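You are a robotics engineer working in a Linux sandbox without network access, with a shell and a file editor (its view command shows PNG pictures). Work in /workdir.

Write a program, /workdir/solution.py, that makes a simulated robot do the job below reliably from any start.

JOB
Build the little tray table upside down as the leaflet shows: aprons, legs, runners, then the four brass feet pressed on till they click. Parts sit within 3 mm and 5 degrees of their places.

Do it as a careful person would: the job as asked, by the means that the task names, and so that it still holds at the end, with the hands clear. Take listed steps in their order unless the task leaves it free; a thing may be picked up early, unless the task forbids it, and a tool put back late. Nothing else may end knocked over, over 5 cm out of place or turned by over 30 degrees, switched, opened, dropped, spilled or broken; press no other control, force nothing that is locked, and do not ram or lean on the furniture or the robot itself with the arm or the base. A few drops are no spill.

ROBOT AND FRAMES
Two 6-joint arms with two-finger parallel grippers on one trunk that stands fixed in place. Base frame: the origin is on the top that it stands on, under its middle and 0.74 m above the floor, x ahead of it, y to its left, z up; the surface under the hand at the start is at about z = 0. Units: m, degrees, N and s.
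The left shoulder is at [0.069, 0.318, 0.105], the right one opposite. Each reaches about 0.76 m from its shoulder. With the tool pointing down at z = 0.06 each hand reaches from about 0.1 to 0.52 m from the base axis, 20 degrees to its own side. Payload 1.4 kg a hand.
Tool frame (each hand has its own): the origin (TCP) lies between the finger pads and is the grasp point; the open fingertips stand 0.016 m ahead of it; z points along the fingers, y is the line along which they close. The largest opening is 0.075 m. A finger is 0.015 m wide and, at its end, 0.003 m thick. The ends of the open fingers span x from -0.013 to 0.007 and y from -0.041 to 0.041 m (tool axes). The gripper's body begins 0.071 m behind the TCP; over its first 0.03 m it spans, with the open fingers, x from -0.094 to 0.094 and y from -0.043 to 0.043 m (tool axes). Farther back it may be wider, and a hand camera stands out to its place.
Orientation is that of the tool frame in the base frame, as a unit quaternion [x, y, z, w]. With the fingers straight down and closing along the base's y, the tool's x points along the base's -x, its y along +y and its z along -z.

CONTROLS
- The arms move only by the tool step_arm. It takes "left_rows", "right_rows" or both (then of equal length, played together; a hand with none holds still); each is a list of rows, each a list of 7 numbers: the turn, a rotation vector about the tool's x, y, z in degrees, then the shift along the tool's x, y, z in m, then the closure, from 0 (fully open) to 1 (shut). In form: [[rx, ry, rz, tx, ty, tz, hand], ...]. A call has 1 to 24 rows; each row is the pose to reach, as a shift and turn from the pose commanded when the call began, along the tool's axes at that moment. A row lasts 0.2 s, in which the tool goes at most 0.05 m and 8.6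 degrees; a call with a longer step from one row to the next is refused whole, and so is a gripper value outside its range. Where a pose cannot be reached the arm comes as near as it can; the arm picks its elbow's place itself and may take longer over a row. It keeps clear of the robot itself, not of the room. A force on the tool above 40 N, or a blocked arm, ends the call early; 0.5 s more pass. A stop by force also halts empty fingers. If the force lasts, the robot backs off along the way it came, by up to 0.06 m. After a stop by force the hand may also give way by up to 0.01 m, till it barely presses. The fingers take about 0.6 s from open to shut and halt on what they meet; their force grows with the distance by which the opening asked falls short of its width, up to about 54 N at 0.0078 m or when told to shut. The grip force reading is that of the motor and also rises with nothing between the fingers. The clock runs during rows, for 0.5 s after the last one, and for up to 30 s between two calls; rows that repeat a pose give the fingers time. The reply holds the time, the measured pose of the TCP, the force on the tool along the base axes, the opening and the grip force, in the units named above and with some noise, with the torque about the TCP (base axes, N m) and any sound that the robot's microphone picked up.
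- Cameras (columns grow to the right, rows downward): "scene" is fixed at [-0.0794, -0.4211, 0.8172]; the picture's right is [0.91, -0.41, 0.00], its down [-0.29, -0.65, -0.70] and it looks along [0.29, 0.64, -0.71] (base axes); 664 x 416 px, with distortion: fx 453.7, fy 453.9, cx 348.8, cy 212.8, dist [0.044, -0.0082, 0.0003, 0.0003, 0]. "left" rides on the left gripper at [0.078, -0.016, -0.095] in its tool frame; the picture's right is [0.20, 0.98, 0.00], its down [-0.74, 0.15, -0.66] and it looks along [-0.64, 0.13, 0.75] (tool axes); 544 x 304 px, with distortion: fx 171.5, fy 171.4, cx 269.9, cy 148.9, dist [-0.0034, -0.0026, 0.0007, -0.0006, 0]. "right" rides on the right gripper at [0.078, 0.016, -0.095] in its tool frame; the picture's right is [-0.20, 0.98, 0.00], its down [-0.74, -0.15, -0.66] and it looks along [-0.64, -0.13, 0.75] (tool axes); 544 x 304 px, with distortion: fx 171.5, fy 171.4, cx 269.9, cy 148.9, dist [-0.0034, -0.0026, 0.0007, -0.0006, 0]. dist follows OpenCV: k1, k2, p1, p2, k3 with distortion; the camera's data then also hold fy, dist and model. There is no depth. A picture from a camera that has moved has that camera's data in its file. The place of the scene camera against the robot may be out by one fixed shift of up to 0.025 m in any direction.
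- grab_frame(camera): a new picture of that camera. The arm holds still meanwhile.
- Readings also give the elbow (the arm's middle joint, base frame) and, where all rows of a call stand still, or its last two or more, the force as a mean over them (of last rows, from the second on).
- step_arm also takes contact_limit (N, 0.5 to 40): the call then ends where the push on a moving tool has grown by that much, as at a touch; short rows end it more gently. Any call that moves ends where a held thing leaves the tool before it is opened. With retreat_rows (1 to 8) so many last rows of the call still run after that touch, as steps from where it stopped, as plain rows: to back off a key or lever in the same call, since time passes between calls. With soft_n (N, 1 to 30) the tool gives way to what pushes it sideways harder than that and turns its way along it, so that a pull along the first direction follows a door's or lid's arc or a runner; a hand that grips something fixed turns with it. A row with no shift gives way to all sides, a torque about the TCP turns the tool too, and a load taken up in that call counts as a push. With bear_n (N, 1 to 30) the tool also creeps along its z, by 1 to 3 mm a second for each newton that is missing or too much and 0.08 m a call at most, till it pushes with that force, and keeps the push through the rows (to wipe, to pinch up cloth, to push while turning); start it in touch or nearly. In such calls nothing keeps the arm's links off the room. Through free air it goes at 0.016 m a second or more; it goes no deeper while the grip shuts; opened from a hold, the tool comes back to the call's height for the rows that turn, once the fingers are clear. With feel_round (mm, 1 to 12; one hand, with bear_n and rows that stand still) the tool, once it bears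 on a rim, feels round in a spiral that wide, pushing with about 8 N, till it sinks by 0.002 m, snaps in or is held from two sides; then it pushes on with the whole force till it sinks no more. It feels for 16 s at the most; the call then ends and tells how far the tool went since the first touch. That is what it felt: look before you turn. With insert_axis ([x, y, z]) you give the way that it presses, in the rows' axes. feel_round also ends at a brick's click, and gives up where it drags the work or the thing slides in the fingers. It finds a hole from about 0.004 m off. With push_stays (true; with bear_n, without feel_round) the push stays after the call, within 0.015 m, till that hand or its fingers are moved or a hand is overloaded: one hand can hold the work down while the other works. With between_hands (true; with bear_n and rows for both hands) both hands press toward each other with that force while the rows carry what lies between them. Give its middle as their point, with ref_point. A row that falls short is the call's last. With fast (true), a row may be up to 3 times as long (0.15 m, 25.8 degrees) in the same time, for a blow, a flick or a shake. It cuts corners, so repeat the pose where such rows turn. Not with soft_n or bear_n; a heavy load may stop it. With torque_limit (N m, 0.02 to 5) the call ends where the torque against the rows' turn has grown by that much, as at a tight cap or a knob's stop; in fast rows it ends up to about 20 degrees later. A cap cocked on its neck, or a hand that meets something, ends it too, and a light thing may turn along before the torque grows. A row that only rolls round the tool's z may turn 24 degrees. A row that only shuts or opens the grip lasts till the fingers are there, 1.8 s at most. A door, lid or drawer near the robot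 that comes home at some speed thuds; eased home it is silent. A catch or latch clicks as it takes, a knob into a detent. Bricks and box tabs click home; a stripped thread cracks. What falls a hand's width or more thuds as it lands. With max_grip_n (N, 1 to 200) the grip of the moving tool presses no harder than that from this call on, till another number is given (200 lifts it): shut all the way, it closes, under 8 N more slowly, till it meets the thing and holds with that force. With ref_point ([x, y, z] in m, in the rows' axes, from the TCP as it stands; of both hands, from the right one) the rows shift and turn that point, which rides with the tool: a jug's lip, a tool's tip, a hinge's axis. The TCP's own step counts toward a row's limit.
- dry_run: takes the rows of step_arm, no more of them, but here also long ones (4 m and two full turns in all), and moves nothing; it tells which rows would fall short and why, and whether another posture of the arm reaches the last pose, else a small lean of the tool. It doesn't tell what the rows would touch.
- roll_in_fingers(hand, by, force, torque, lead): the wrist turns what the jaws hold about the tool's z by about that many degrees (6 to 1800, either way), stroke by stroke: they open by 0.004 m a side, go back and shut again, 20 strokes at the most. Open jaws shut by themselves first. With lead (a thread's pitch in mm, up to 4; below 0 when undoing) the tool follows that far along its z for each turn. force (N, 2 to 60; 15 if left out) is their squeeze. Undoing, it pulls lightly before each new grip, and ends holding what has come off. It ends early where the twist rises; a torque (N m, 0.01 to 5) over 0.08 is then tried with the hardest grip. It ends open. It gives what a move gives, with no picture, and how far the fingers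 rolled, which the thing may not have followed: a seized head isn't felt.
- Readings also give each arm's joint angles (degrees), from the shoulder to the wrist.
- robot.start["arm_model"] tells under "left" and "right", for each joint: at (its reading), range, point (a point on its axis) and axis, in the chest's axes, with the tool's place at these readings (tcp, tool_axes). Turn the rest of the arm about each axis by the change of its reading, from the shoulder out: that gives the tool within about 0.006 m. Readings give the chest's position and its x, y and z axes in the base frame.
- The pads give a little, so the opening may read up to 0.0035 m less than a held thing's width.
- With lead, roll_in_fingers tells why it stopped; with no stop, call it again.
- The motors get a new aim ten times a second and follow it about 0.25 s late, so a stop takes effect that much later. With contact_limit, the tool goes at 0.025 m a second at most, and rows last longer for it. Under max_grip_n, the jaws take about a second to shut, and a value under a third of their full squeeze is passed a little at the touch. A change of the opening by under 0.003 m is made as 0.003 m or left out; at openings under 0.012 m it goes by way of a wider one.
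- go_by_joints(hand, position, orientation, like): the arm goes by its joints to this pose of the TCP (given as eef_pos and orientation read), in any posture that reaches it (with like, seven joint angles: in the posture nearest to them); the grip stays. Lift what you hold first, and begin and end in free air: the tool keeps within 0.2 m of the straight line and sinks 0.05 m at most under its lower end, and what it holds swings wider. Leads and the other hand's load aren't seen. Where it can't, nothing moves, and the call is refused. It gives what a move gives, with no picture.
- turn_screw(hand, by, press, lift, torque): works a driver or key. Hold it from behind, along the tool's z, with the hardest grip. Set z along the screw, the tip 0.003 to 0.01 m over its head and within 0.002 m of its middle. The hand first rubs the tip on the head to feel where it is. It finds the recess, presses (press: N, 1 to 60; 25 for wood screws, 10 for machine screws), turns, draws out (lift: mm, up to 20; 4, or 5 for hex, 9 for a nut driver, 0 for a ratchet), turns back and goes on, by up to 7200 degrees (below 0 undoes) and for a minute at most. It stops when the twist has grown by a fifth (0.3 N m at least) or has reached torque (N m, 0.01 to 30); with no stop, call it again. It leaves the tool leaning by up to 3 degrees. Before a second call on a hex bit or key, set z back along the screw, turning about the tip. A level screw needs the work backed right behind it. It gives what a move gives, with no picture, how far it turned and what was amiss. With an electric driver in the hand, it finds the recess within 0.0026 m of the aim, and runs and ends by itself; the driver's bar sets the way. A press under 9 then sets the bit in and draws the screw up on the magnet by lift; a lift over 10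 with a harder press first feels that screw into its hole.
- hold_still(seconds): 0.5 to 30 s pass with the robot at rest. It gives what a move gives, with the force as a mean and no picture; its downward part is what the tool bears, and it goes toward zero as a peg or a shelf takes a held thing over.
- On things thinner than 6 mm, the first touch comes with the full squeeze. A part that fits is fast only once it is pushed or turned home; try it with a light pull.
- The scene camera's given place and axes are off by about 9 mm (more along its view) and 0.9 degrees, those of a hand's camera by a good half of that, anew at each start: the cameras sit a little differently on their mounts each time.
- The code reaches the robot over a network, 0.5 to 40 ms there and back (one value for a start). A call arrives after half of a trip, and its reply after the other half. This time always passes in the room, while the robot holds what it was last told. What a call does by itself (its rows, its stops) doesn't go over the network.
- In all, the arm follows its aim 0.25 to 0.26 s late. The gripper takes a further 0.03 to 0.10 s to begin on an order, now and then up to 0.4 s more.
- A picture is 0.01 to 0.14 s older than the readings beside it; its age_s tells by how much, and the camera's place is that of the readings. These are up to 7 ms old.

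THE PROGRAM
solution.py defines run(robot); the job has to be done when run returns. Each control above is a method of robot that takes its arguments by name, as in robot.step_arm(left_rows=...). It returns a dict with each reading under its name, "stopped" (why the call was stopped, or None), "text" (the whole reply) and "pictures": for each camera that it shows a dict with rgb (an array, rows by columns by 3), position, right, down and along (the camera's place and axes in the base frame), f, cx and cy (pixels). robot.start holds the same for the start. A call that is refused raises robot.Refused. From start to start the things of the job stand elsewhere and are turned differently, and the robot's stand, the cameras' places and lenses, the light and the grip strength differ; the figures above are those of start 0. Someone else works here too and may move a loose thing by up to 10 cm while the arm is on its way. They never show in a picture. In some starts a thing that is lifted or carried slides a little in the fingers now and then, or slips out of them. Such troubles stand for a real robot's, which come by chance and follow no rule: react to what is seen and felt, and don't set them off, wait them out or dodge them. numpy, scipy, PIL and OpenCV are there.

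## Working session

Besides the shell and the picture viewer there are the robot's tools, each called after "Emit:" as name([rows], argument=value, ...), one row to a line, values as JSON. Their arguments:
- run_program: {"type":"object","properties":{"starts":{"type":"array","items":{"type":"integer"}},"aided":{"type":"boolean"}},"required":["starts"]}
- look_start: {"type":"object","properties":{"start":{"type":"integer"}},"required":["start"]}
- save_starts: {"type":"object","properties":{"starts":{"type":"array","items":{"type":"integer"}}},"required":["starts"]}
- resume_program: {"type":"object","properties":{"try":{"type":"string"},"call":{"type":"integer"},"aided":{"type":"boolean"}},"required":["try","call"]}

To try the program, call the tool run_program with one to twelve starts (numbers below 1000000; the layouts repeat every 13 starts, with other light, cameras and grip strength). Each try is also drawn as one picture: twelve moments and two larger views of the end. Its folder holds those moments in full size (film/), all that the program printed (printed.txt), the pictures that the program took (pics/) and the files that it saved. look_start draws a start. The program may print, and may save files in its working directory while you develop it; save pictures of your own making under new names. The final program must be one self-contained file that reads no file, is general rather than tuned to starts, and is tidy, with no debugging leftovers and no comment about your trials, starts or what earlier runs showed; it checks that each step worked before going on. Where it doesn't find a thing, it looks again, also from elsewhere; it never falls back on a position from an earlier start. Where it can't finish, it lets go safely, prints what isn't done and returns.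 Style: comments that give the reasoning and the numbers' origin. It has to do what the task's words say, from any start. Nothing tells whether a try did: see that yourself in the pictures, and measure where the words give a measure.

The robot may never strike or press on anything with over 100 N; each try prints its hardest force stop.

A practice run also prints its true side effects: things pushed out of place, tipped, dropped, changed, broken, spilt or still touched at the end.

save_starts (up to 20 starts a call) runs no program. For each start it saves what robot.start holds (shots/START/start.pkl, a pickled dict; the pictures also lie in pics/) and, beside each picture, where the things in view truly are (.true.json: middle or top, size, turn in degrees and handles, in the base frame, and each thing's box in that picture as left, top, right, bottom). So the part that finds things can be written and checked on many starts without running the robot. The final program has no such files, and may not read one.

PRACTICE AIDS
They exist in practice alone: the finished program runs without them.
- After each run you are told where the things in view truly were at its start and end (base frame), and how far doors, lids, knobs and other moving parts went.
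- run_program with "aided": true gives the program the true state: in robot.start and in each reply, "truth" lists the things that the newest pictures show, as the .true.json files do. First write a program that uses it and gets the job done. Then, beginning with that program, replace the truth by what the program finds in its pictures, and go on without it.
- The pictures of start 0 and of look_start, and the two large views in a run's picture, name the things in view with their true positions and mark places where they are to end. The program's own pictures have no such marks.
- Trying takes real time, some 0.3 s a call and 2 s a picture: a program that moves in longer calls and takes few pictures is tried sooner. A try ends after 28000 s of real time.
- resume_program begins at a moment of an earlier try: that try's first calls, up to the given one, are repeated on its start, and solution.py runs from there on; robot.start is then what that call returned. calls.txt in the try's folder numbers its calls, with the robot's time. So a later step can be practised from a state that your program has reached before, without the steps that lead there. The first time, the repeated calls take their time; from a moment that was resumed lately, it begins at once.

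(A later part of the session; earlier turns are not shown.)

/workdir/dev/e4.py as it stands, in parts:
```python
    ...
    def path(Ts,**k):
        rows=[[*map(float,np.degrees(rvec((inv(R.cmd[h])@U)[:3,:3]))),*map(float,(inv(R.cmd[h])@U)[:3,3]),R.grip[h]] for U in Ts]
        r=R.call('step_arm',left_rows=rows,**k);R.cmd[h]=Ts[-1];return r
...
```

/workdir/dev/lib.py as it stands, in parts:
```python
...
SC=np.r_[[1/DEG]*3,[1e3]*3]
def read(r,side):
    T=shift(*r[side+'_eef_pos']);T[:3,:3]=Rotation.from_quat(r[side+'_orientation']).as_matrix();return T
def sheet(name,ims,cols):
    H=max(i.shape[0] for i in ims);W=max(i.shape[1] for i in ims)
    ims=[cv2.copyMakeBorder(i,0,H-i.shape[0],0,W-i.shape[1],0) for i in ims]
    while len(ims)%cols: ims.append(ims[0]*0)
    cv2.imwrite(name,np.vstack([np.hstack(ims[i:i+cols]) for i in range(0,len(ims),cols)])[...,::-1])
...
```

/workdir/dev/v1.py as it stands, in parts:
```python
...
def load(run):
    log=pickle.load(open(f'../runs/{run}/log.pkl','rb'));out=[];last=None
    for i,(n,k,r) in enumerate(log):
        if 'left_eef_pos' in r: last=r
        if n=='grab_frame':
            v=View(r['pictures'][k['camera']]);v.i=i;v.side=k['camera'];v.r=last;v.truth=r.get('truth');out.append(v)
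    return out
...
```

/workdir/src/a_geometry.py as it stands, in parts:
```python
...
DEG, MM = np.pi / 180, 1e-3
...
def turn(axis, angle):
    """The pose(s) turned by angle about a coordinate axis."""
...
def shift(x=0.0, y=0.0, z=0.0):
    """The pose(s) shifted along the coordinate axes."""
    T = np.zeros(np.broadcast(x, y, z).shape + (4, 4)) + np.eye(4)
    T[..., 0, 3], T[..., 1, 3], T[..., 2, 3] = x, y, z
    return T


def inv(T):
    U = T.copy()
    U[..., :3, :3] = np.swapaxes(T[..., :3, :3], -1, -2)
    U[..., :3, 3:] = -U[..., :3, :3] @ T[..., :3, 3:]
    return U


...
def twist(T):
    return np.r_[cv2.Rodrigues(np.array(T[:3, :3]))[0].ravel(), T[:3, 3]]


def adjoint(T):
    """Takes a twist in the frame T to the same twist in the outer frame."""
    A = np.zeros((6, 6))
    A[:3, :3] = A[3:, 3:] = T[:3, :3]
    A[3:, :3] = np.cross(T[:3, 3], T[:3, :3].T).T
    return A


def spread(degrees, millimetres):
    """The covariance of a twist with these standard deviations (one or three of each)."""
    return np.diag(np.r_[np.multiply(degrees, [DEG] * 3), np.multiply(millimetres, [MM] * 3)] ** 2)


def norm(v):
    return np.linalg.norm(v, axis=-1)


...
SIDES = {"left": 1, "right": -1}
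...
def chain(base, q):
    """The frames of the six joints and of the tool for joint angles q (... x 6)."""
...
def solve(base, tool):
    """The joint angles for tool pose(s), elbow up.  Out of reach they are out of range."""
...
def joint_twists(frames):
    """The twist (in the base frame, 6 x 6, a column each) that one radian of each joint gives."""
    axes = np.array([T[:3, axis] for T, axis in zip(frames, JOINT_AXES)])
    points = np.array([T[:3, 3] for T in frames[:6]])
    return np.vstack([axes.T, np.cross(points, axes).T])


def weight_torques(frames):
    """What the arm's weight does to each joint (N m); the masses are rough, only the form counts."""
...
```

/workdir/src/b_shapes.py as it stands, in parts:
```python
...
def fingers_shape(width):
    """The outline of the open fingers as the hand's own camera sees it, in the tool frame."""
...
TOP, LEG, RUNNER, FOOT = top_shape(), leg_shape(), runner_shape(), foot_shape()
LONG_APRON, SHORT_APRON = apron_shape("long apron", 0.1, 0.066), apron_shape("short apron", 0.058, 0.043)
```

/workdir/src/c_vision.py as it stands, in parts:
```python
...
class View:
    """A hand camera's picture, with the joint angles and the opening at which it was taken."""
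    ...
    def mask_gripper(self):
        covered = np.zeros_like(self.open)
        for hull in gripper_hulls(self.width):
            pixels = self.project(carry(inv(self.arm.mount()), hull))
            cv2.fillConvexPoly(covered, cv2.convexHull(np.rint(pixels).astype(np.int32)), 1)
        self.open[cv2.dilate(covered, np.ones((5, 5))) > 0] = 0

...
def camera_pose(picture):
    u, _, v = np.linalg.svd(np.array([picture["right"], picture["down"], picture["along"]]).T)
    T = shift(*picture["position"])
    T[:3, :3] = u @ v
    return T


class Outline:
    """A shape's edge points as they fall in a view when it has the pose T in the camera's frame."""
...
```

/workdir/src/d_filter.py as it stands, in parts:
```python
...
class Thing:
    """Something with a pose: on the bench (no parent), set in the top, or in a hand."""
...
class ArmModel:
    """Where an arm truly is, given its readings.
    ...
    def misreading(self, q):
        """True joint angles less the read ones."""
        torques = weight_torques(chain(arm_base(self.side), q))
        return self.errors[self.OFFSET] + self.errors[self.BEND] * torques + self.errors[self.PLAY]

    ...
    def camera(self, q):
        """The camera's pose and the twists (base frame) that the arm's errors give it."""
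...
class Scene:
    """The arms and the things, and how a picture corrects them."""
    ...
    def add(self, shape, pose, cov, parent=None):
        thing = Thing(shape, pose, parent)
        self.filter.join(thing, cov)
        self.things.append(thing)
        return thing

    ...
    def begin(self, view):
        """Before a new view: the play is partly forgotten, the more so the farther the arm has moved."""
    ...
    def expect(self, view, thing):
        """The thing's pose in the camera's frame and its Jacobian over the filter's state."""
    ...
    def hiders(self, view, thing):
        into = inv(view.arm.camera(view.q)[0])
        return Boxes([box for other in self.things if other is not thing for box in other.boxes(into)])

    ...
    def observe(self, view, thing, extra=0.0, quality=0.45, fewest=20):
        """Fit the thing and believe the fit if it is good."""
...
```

```bash
cd /workdir/dev; cat >> lib.py <<'E'
def loadlog(run):
    d=f'/workdir/runs/{run}';f=open(d+'/log.pkl','rb');log=[]
    while True:
        try:log.append(pickle.load(f))
        except EOFError:break
    files=sorted(glob.glob(d+'/pics/*.png'),key=lambda p:int(os.path.basename(p).split('_')[0]));by={}
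    for p in files:by.setdefault(os.path.basename(p)[:-4].split('_')[1],[]).append(p)
    for n,k,r in log:
        for c,p in r['pictures'].items():
            if by.get(c):p['file']=by[c].pop(0)
    return log
def withrgb(p): return dict(p,rgb=cv2.imread(p['file'])[...,::-1])
KIND={'tray table top':TOP,'long apron':LONG_APRON,'short apron':SHORT_APRON,'foot runner':RUNNER,'forked leg':LEG,'brass foot':FOOT}
def alltruth(log):
    out=[]
    for n,k,r in log:
        for t in r.get('truth') or []:
            if not any(o['name']==t['name'] and norm(np.subtract(o['centre'],t['centre']))<.004 for o in out):out.append(t)
    return out
def truepose(t,sign=1):
    return shift(*t['centre'])@turn(Z,t['yaw']*DEG)@turn(Y,sign*t.get('tilt',0)*DEG)@shift(z=-t['size'][2]/2)
def survey(run):
    log=loadlog(run);st=log[0][2];arms={s:ArmModel(s,inv(read(st,s))@camera_pose(st['pictures'][s])) for s in SIDES};views=[]
    for n,k,r in log:
        if 'left_eef_pos' in r:last=r
        for s,p in r['pictures'].items():
            if s!='scene':v=View(withrgb(p),arms[s],last[s+'_width']);v.file=p['file'];views.append(v)
    return log,arms,views
E
cat > t2.py <<'E'
from lib import *
log,arms,V=survey('008_start20')
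sheet('../pics/a.png',[cv2.resize(v.rgb.astype(np.uint8),None,fx=.7,fy=.7,interpolation=cv2.INTER_AREA) for v in V[4:]],5)
for r in sorted(glob.glob('../runs/008*')):
    if os.path.exists(r+'/log.pkl'):
        T=alltruth(loadlog(os.path.basename(r)));print(r[-7:],len([t for t in T if t['name'] in KIND]),[(t['centre'],t['yaw'],t['tilt'],t['size'],t['foot_top_z']) for t in T if 'leaflet' in t['name']],[t['tilt'] for t in T if 'runner' in t['name']])
print([t for t in T if t['name'] not in KIND])
E
python3 t2.py
```

```text
start13 15 [([0.584, 0.231, 0.133], -86.0, 0, [0.42, 0.193, 0.265], [0.0, 0.265])] [5, 0]
start14 15 [([0.579, 0.131, 0.133], -90.0, 0, [0.42, 0.193, 0.265], [0.0, 0.265])] [0, 0]
start15 15 [([0.592, -0.102, 0.133], -88.0, 0, [0.42, 0.193, 0.265], [0.0, 0.265])] [10, 7]
start16 15 [([0.587, 0.247, 0.133], -94.0, 0, [0.42, 0.193, 0.265], [0.0, 0.265])] [9, 0]
start17 15 [([0.59, -0.122, 0.133], -88.0, 0, [0.42, 0.193, 0.265], [0.0, 0.265])] [0, 0]
start18 15 [([0.577, 0.089, 0.133], -93.0, 0, [0.42, 0.193, 0.265], [0.0, 0.265])] [4, 26]
start19 15 [([0.554, -0.196, 0.133], -91.0, 0, [0.42, 0.193, 0.265], [0.0, 0.265])] [4, 0]
start20 15 [([0.6, 0.101, 0.133], -90.0, 0, [0.42, 0.193, 0.265], [0.0, 0.265])] [0, 0]
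start21 15 [([0.567, 0.205, 0.133], -93.0, 0, [0.42, 0.193, 0.265], [0.0, 0.265])] [0, 10]
start22 15 [([0.533, 0.223, 0.133], -92.0, 0, [0.42, 0.193, 0.265], [0.0, 0.265])] [0, 0]
start24 15 [([0.58, 0.303, 0.133], -94.0, 0, [0.42, 0.193, 0.265], [0.0, 0.265])] [7, 9]
[{'name': 'patchwork cloth', 'centre': [0.329, -0.333, 0.024], 'corners': [[0.346, -0.443, 0.02], [0.367, -0.258, 0.026], [0.301, -0.263, 0.034], [0.3, -0.449, 0.006]], 'top_z': 0.07, 'own_corners': [[0.332, -0.345, 0.006], [0.3, -0.449, 0.006], [0.359, -0.296, 0.031], [0.298, -0.28, 0.014]], 'lies_open': 0.15}, {'name': 'leg tray', 'centre': [0.31, 0.545, 0.012], 'size': [0.29, 0.26, 0.023], 'yaw': -90.0, 'tilt': 0, 'foot_top_z': [0.0, 0.023]}, {'name': 'apron tray', 'centre': [0.316, -0.052, 0.008], 'size': [0.25, 0.26, 0.015], 'yaw': -86.0, 'tilt': 0, 'foot_top_z': [0.0, 0.015]}, {'name': 'flat bamboo basket', 'centre': [0.305, -0.345, 0.018], 'size': [0.24, 0.24, 0.035], 'yaw': -90.0, 'tilt': 0, 'foot_top_z': [0.0, 0.035]}, {'name': 'tray table leaflet', 'centre': [0.58, 0.303, 0.133], 'size': [0.42, 0.193, 0.265], 'yaw': -94.0, 'tilt': 0, 'foot_top_z': [0.0, 0.265]}]
```

View /workdir/pics/a.png

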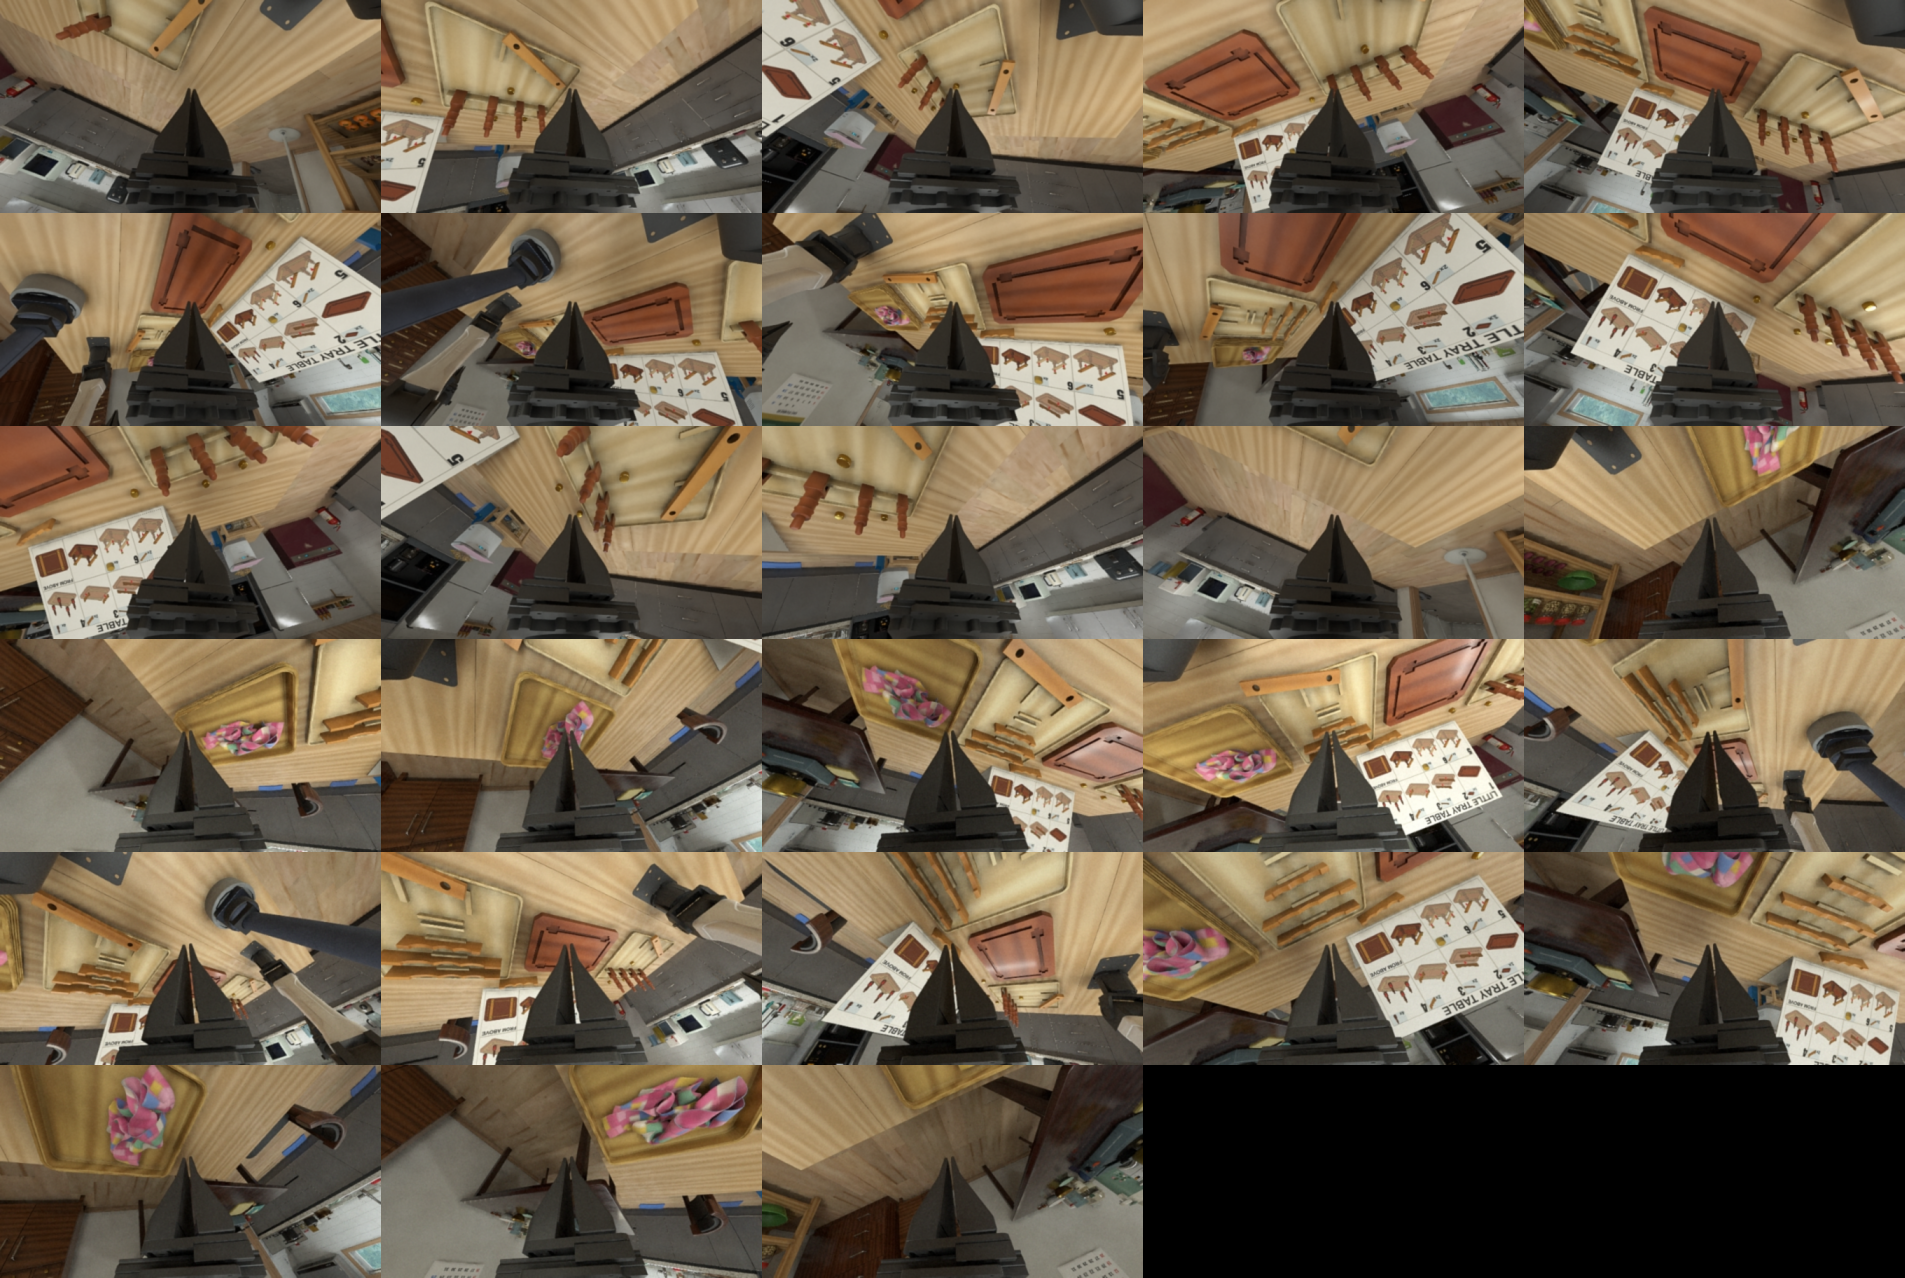

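```bash
cd /workdir/dev; cat > t3.py <<'E'
from lib import *
out={}
for r in sorted(glob.glob('../runs/008*')):
    if not os.path.exists(r+'/log.pkl'):continue
    run=os.path.basename(r);log,arms,V=survey(run);S=Scene(list(arms.values()));t0=time.time()
    for v in V[:4]:S.observe(v,Thing(fingers_shape(.075),np.eye(4),v.arm))
    for v in V:v.mask_gripper()
    T=[t for t in alltruth(log) if t['name'] in KIND]
    th=[S.add(KIND[t['name']],truepose(t),spread((.01,.01,.3),(.3,.3,.1))) for t in T if not(t['name']=='foot runner' and t['tilt'])]
    top=[t for t in th if t.shape is TOP][0];n={}
    def vis(v,t):
        e,_=S.expect(v,t);return len(Outline(v,t.shape,e,S.hiders(v,t)))/(norm(e[:3,3])+.1)**2
    for v in sorted(V,key=lambda v:-vis(v,top)):
        S.begin(v);f=S.observe(v,top,quality=.6,fewest=150);n[v.arm.side]=n.get(v.arm.side,0)+f.good
    meas=[];Q={}
    for v in V:
        S.begin(v);fs=[]
        for t in sorted(th,key=lambda t:-vis(v,t)):
            if norm(S.expect(v,t)[0][:3,3])>.45 and t is not top:continue
            f=S.observe(v,t)
            if f.points>=20:Q.setdefault(t.shape.name,[]).append(f.quality)
            if f.good:fs.append((t,f.pose,f.information))
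        meas.append((v.arm.side,v.q,fs))
    print(run,n,round(time.time()-t0),{k:np.percentile(q,[10,50]).round(2).tolist() for k,q in Q.items()})
    for a in arms.values():print('   ',(a.errors.reshape(5,6)*[[1/DEG]*6,SC,SC,[1/DEG]*6,[1/DEG]*6]).round(1)[:4].ravel())
    out[run]=({s:(a.nominal_mount,a.errors) for s,a in arms.items()},[(s,q,[(t.pose,p,H) for t,p,H in fs]) for s,q,fs in meas])
pickle.dump(out,open('meas.pkl','wb'))
E
python3 t3.py
```

```text
008_start13 {'left': np.int64(11), 'right': np.int64(5)} 4 {'long apron': [0.42, 0.51], 'short apron': [0.34, 0.5], 'top': [0.69, 0.86], 'leg': [0.49, 0.59], 'foot': [0.68, 0.76], 'runner': [0.55, 0.64]}
    [-0.4  0.1 -0.2  0.3  1.6 -1.4 -0.2 -0.6 -0.1  1.1 -1.9 -0.9  0.2 -0.2  0.5 -2.7  7.5  3.6  0.   0.   0.1  0.6  1.1  0. ]
    [ 0.2  0.2 -0.1  0.6  0.2 -3.3 -0.  -0.9  0.   2.6 -3.  -1.3 -0.1 -0.3 -0.3  3.  -3.8 -1.2  0.   0.   0.1  0.6  0.8  0. ]
008_start14 {'left': np.int64(10), 'right': np.int64(4)} 5 {'long apron': [0.43, 0.54], 'runner': [0.55, 0.64], 'leg': [0.42, 0.52], 'foot': [0.44, 0.59], 'top': [0.65, 0.8], 'short apron': [0.37, 0.46]}
    [ 0.1  1.1 -0.4  0.3 -0.5 -1.7  0.1 -1.6  0.   0.1 -0.8 -0.6  0.2 -0.3  0.  -0.9 -5.7 -3.8  0.   0.   0.1  0.6  1.2  0. ]
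    [ 0.3 -0.1 -0.3  3.2 -0.7 -1.8  0.  -0.5  0.  12.7  0.1 -2.5 -0.3  0.1  0.   3.9 -3.4 -2.7  0.   0.   0.   0.7  0.8  0. ]
008_start15 {'right': np.int64(11), 'left': np.int64(6)} 4 {'top': [0.83, 0.9], 'short apron': [0.53, 0.62], 'long apron': [0.57, 0.64], 'leg': [0.52, 0.6], 'foot': [0.62, 0.77]}
    [-0.5  0.3 -0.2 -0.7  2.   0.1 -0.2 -0.7 -0.1 -2.9 -1.2  0.1  0.2  0.4  0.2 -4.   4.9  6.8  0.   0.   0.   0.6  0.8  0. ]
    [ 0.2  0.3  0.3  3.8 -1.  -1.5  0.  -0.8  0.  16.9 -0.7 -2.6 -0.3 -0.3  0.   4.5  3.1 -4.5  0.   0.   0.   1.   0.9  0. ]
008_start16 {'left': np.int64(11), 'right': np.int64(6)} 4 {'long apron': [0.43, 0.53], 'leg': [0.5, 0.54], 'top': [0.72, 0.81], 'foot': [0.39, 0.56], 'runner': [0.5, 0.59], 'short apron': [0.37, 0.54]}
    [ -0.    0.2   0.4  -4.1   0.7   0.5  -0.2  -0.7  -0.  -16.2  -0.9   3.3  -0.4  -0.5  -0.   -0.5   0.7   3.5   0.    0.    0.    0.5   1.2   0. ]
    [ 0.3  0.3 -0.4  0.3 -0.3 -0.1 -0.  -0.8  0.1  0.3 -0.2 -1.1  0.2 -0.5 -0.   2.4  2.5 -4.7  0.   0.1  0.   0.6  0.8  0. ]
008_start17 {'right': np.int64(10), 'left': np.int64(6)} 5 {'top': [0.75, 0.88], 'long apron': [0.53, 0.58], 'short apron': [0.44, 0.53], 'leg': [0.47, 0.54], 'foot': [0.51, 0.67], 'runner': [0.57, 0.65]}
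    [ 0.1  0.7 -0.2  3.8  0.1  2.1  0.  -1.2  0.  14.4  0.7 -2.   0.3 -0.2  0.1  6.8 -1.  -4.   0.   0.   0.1  0.7  0.8  0. ]
    [ 0.3  0.2  0.  -1.1 -1.2 -2.1 -0.1 -0.9  0.  -5.2  0.1  0.7 -0.3 -0.1  0.3  0.7 -3.9  4.5  0.   0.1  0.   0.9  1.3  0. ]
008_start18 {'left': np.int64(10), 'right': np.int64(4)} 4 {'long apron': [0.59, 0.65], 'leg': [0.49, 0.57], 'top': [0.74, 0.85], 'foot': [0.62, 0.74], 'short apron': [0.5, 0.59]}
    [-0.1  0.4 -0.3  3.5 -0.1 -3.1  0.1 -0.7 -0.  13.3 -1.3 -3.2 -0.3 -0.2  0.2  2.1  0.4 -2.8  0.   0.   0.1  0.7  0.7  0. ]
    [ 0.3  0.3  0.2  1.8 -0.3  1.3  0.  -1.   0.1  9.2  0.2 -1.4 -0.3 -0.4  0.2  4.  -0.2 -6.9  0.   0.   0.1  0.7  0.7  0. ]
008_start19 {'right': np.int64(11), 'left': np.int64(6)} 5 {'top': [0.84, 0.9], 'long apron': [0.62, 0.69], 'foot': [0.64, 0.76], 'short apron': [0.52, 0.59], 'leg': [0.42, 0.62], 'runner': [0.63, 0.76]}
    [ 0.   0.1  0.3  2.6 -0.4  2.5  0.  -0.7  0.  12.2  3.4 -0.9  0.2  0.4  0.4  0.3  4.8  5.7  0.   0.   0.1  0.7  0.9  0. ]
    [ 0.1  0.7  0.2  2.1 -0.6  0.   0.1 -1.5  0.  10.1  1.4 -2.7 -0.2 -0.4  0.2  1.2 -0.6 -4.3  0.   0.   0.   0.8  1.   0. ]
008_start20 {'left': np.int64(8), 'right': np.int64(5)} 5 {'long apron': [0.56, 0.62], 'short apron': [0.5, 0.62], 'runner': [0.56, 0.69], 'leg': [0.53, 0.61], 'foot': [0.67, 0.75], 'top': [0.74, 0.87]}
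    [ -0.4   0.3  -0.1  -3.5   1.5   1.   -0.4  -0.8  -0.1 -15.4   0.4   1.4  -0.3  -0.5   0.2   1.8  -2.6  -4.9   0.    0.    0.    0.5   1.    0. ]
    [-0.2  0.4 -0.3  0.6  1.9  2.  -0.1 -0.8 -0.   1.6 -1.6 -1.  -0.5 -0.3 -0.   0.1  1.1  6.6  0.   0.1  0.   0.7  1.   0. ]
008_start21 {'left': np.int64(11), 'right': np.int64(5)} 5 {'long apron': [0.47, 0.55], 'runner': [0.66, 0.71], 'top': [0.73, 0.85], 'leg': [0.47, 0.58], 'foot': [0.6, 0.74], 'short apron': [0.44, 0.55]}
    [-0.1 -0.2 -0.1  0.5  0.3 -0.2  0.  -0.5 -0.   1.7 -0.9 -1.5 -0.3  0.2  0.5 -4.9  3.1 -0.8  0.   0.   0.   0.6  1.2  0. ]
    [-0.1  0.4  0.7  4.4  1.3 -0.4 -0.5 -0.9 -0.  20.5 -2.4 -0.8 -0.3 -0.3 -0.3  3.4  0.6  2.4  0.   0.   0.   0.7  0.9  0. ]
008_start22 {'left': np.int64(10), 'right': np.int64(5)} 5 {'long apron': [0.53, 0.58], 'top': [0.73, 0.84], 'leg': [0.49, 0.61], 'foot': [0.59, 0.67], 'runner': [0.57, 0.69], 'short apron': [0.42, 0.54]}
    [-0.7 -0.1  0.  -0.9  2.3 -3.8 -0.1 -0.5 -0.1 -3.5 -5.1  0.2  0.  -0.2  0.2  7.2 -3.  -8.1  0.   0.   0.   0.5  0.9  0. ]
    [ 0.   0.6 -0.5  0.9  0.3 -1.9 -0.  -1.   0.   3.3 -2.5 -1.7  0.   0.4  0.  -2.6  0.1  7.9  0.   0.   0.1  0.6  0.5  0. ]
008_start24 {'left': np.int64(11), 'right': np.int64(6)} 4 {'long apron': [0.53, 0.59], 'top': [0.72, 0.85], 'leg': [0.5, 0.56], 'foot': [0.51, 0.65], 'short apron': [0.38, 0.57]}
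    [ 0.2  0.5  0.1  0.3 -1.1 -2.2 -0.  -1.2  0.   1.3  0.4 -1.2  0.3  0.1  0.2  1.3  2.2  0.5  0.   0.   0.   0.8  1.3  0. ]
    [ 1.   0.5 -0.7 -0.7 -3.  -0.1  0.2 -0.9  0.2 -5.6  2.9 -1.7 -0.4  0.   0.2  3.6 -0.  -7.   0.   0.1  0.   0.4  0.8  0. ]
```

```bash
cd /workdir/dev; cat > t4.py <<'E'
from lib import *
from scipy.linalg import block_diag
D=pickle.load(open('meas.pkl','rb'))
def feats(a,q,qp):
    fr=chain(a.base(),q+a.misreading(q));Jt=joint_twists(fr);tau=weight_torques(fr);tr=lambda T:adjoint(T)[:,3:]
    return dict(off=Jt,br=adjoint(a.base())[:,:3],bt=tr(a.base()),sr=adjoint(fr[-1])[:,:3],st=tr(fr[-1]),bend=Jt*tau,dirn=Jt*np.sign(q-qp),gs=Jt*np.tanh(tau/.03),scale=Jt*(q-np.array([0,0,1.7,1.3,0,0])),
      rad=tr(fr[0])[:,:1],radr=adjoint(fr[0])[:,:1],up=tr(fr[1]),fore=tr(fr[2]),wr=tr(fr[3]),tool=tr(fr[-1]),tiltx=np.c_[adjoint(fr[1])[:,[0,2]],adjoint(fr[2])[:,[0,2]],adjoint(fr[3])[:,[2]],adjoint(fr[4])[:,[1]]],ecs=Jt*np.sin(2*q),ecc=Jt*np.cos(2*q),e1=Jt*np.cos(q)),Jt
R=[]
for run,(A,M) in D.items():
    arms={s:ArmModel(s,m) for s,(m,e) in A.items()}
    for s,a in arms.items():a.errors=A[s][1].copy();a.errors[a.PLAY]=0
    objs=[];rows=[];prev={}
    for s,q,fs in M:
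        a=arms[s];F,Jt=feats(a,q,prev.get(s,q));prev[s]=q;C=a.camera(q)[0];L=[]
        for O,p,H in fs:
            k=[i for i,o in enumerate(objs) if np.allclose(o,O)]
            if not k:objs.append(O);k=[len(objs)-1]
            w,U=np.linalg.eigh(H);H=np.linalg.solve(np.eye(6)+H@spread(.05,.1),H);w,U=np.linalg.eigh((H+H.T)/2);W=np.sqrt(np.maximum(w,0))[:,None]*U.T
            G=-W@adjoint(inv(O));e=a.errors
            y=W@twist(inv(inv(C)@O)@p)+G@(F['off']@e[a.OFFSET]+np.c_[F['br'],F['bt']]@e[a.STAND]+F['bend']@e[a.BEND])
            L.append((k[0],W,G,y))
        if L:rows.append((s,F,Jt,L))
    R.append((run,objs,rows))
def evidence(pr,play,show=False):
    tot=0;est={k:[] for k in pr}
    for run,objs,rows in R:
        sd=np.concatenate([np.broadcast_to(v,rows[0][1][k].shape[1]) for k,v in pr.items()]);m=len(sd);S=np.r_[sd,sd,np.tile(np.r_[1e-4,1e-4,.3*DEG,.3e-3,.3e-3,.2e-3],len(objs))];H=np.eye(len(S));b=np.zeros(len(S));c=0
        for s,F,Jt,L in rows:
            G=np.vstack([l[2] for l in L]);y=np.concatenate([l[3] for l in L]);A=np.zeros((len(y),len(S)));o=m*(s=='right');A[:,o:o+m]=G@np.hstack([F[k] for k in pr])
            for i,l in enumerate(L):A[6*i:6*i+6,2*m+6*l[0]:2*m+6*l[0]+6]=l[1]
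            A*=S;P=G@Jt*play;N=np.eye(len(y))+P@P.T;Ni=np.linalg.inv(N);H+=A.T@Ni@A;b+=A.T@Ni@y;c+=y@Ni@y+np.linalg.slogdet(N)[1]
        x=np.linalg.solve(H,b);tot+=c-x@b+np.linalg.slogdet(H)[1];x*=S
        for o in(0,m):
            for k in pr:n=rows[0][1][k].shape[1];est[k].append(x[o:o+n]);o+=n
    return tot,{k:np.array(v) for k,v in est.items()}
base=dict(off=np.array([.5,.5,.5,2.5,1.5,2])*DEG,br=np.array([.3,1,.3])*DEG,bt=np.array([11,3,2])*MM,sr=.1*DEG,st=.3*MM,bend=np.array([1e-3,.1,.1,.8,.8,1e-3])*DEG);play=np.array([0.11, 0.05, 0.06, 0.08, 0.08, 0.12])*DEG
t0,e=evidence(base,play);print(t0)
for k in('rad','radr','up','fore','wr','tool','tiltx','dirn','gs','scale','ecs','ecc','e1'):
    isl=k in('rad','up','fore','wr','tool');t,e=evidence(dict(base,**{k:3*MM if isl else (.1 if k in('dirn','gs') else .4)*DEG}),play);u=1e3 if isl else 1/DEG
    print(k,round(t-t0),(e[k].mean(0)*u).round(2),(e[k].std(0)*u).round(2))
for j in range(6):print(j,[round(evidence(base,play*np.where(np.arange(6)==j,f,1))[0]-t0) for f in(.3,.6,1.5)])
E
python3 t4.py
```

```text
6672.9125859088135
rad 47 [0.26] [0.57]
radr 25 [-0.04] [0.12]
up 92 [0.31 0.22 0.39] [0.75 0.73 0.43]
fore 78 [ 0.41  0.23 -0.26] [0.63 0.73 0.47]
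wr 94 [ 0.26  0.23 -0.49] [0.59 0.73 0.63]
tool 132 [-0.67  0.21  0.22] [0.52 0.31 0.66]
tiltx 16 [-0.02 -0.03  0.04  0.06 -0.06  0.39] [0.18 0.1  0.22 0.29 0.11 0.12]
dirn -12 [-0.09  0.    0.    0.   -0.07 -0.06] [0.03 0.02 0.02 0.02 0.02 0.03]
gs -27 [ 0.04  0.01  0.    0.05  0.09 -0.  ] [0.03 0.01 0.01 0.03 0.02 0.  ]
scale 69 [ 0.03 -0.    0.1  -0.03 -0.3  -0.14] [0.05 0.09 0.09 0.12 0.1  0.05]
ecs 113 [ 0.05  0.01 -0.07  0.07 -0.27 -0.09] [0.04 0.09 0.08 0.14 0.08 0.03]
ecc 141 [-0.02  0.07  0.01 -0.04  0.02  0.01] [0.04 0.09 0.06 0.13 0.08 0.07]
e1 80 [-0.03  0.1  -0.1   0.03  0.01 -0.01] [0.07 0.1  0.09 0.12 0.08 0.07]
0 [157, 44, 40]
1 [-38, -27, 45]
2 [-76, -51, 74]
3 [-97, -67, 93]
4 [-64, -48, 78]
5 [56, -1, 62]
```

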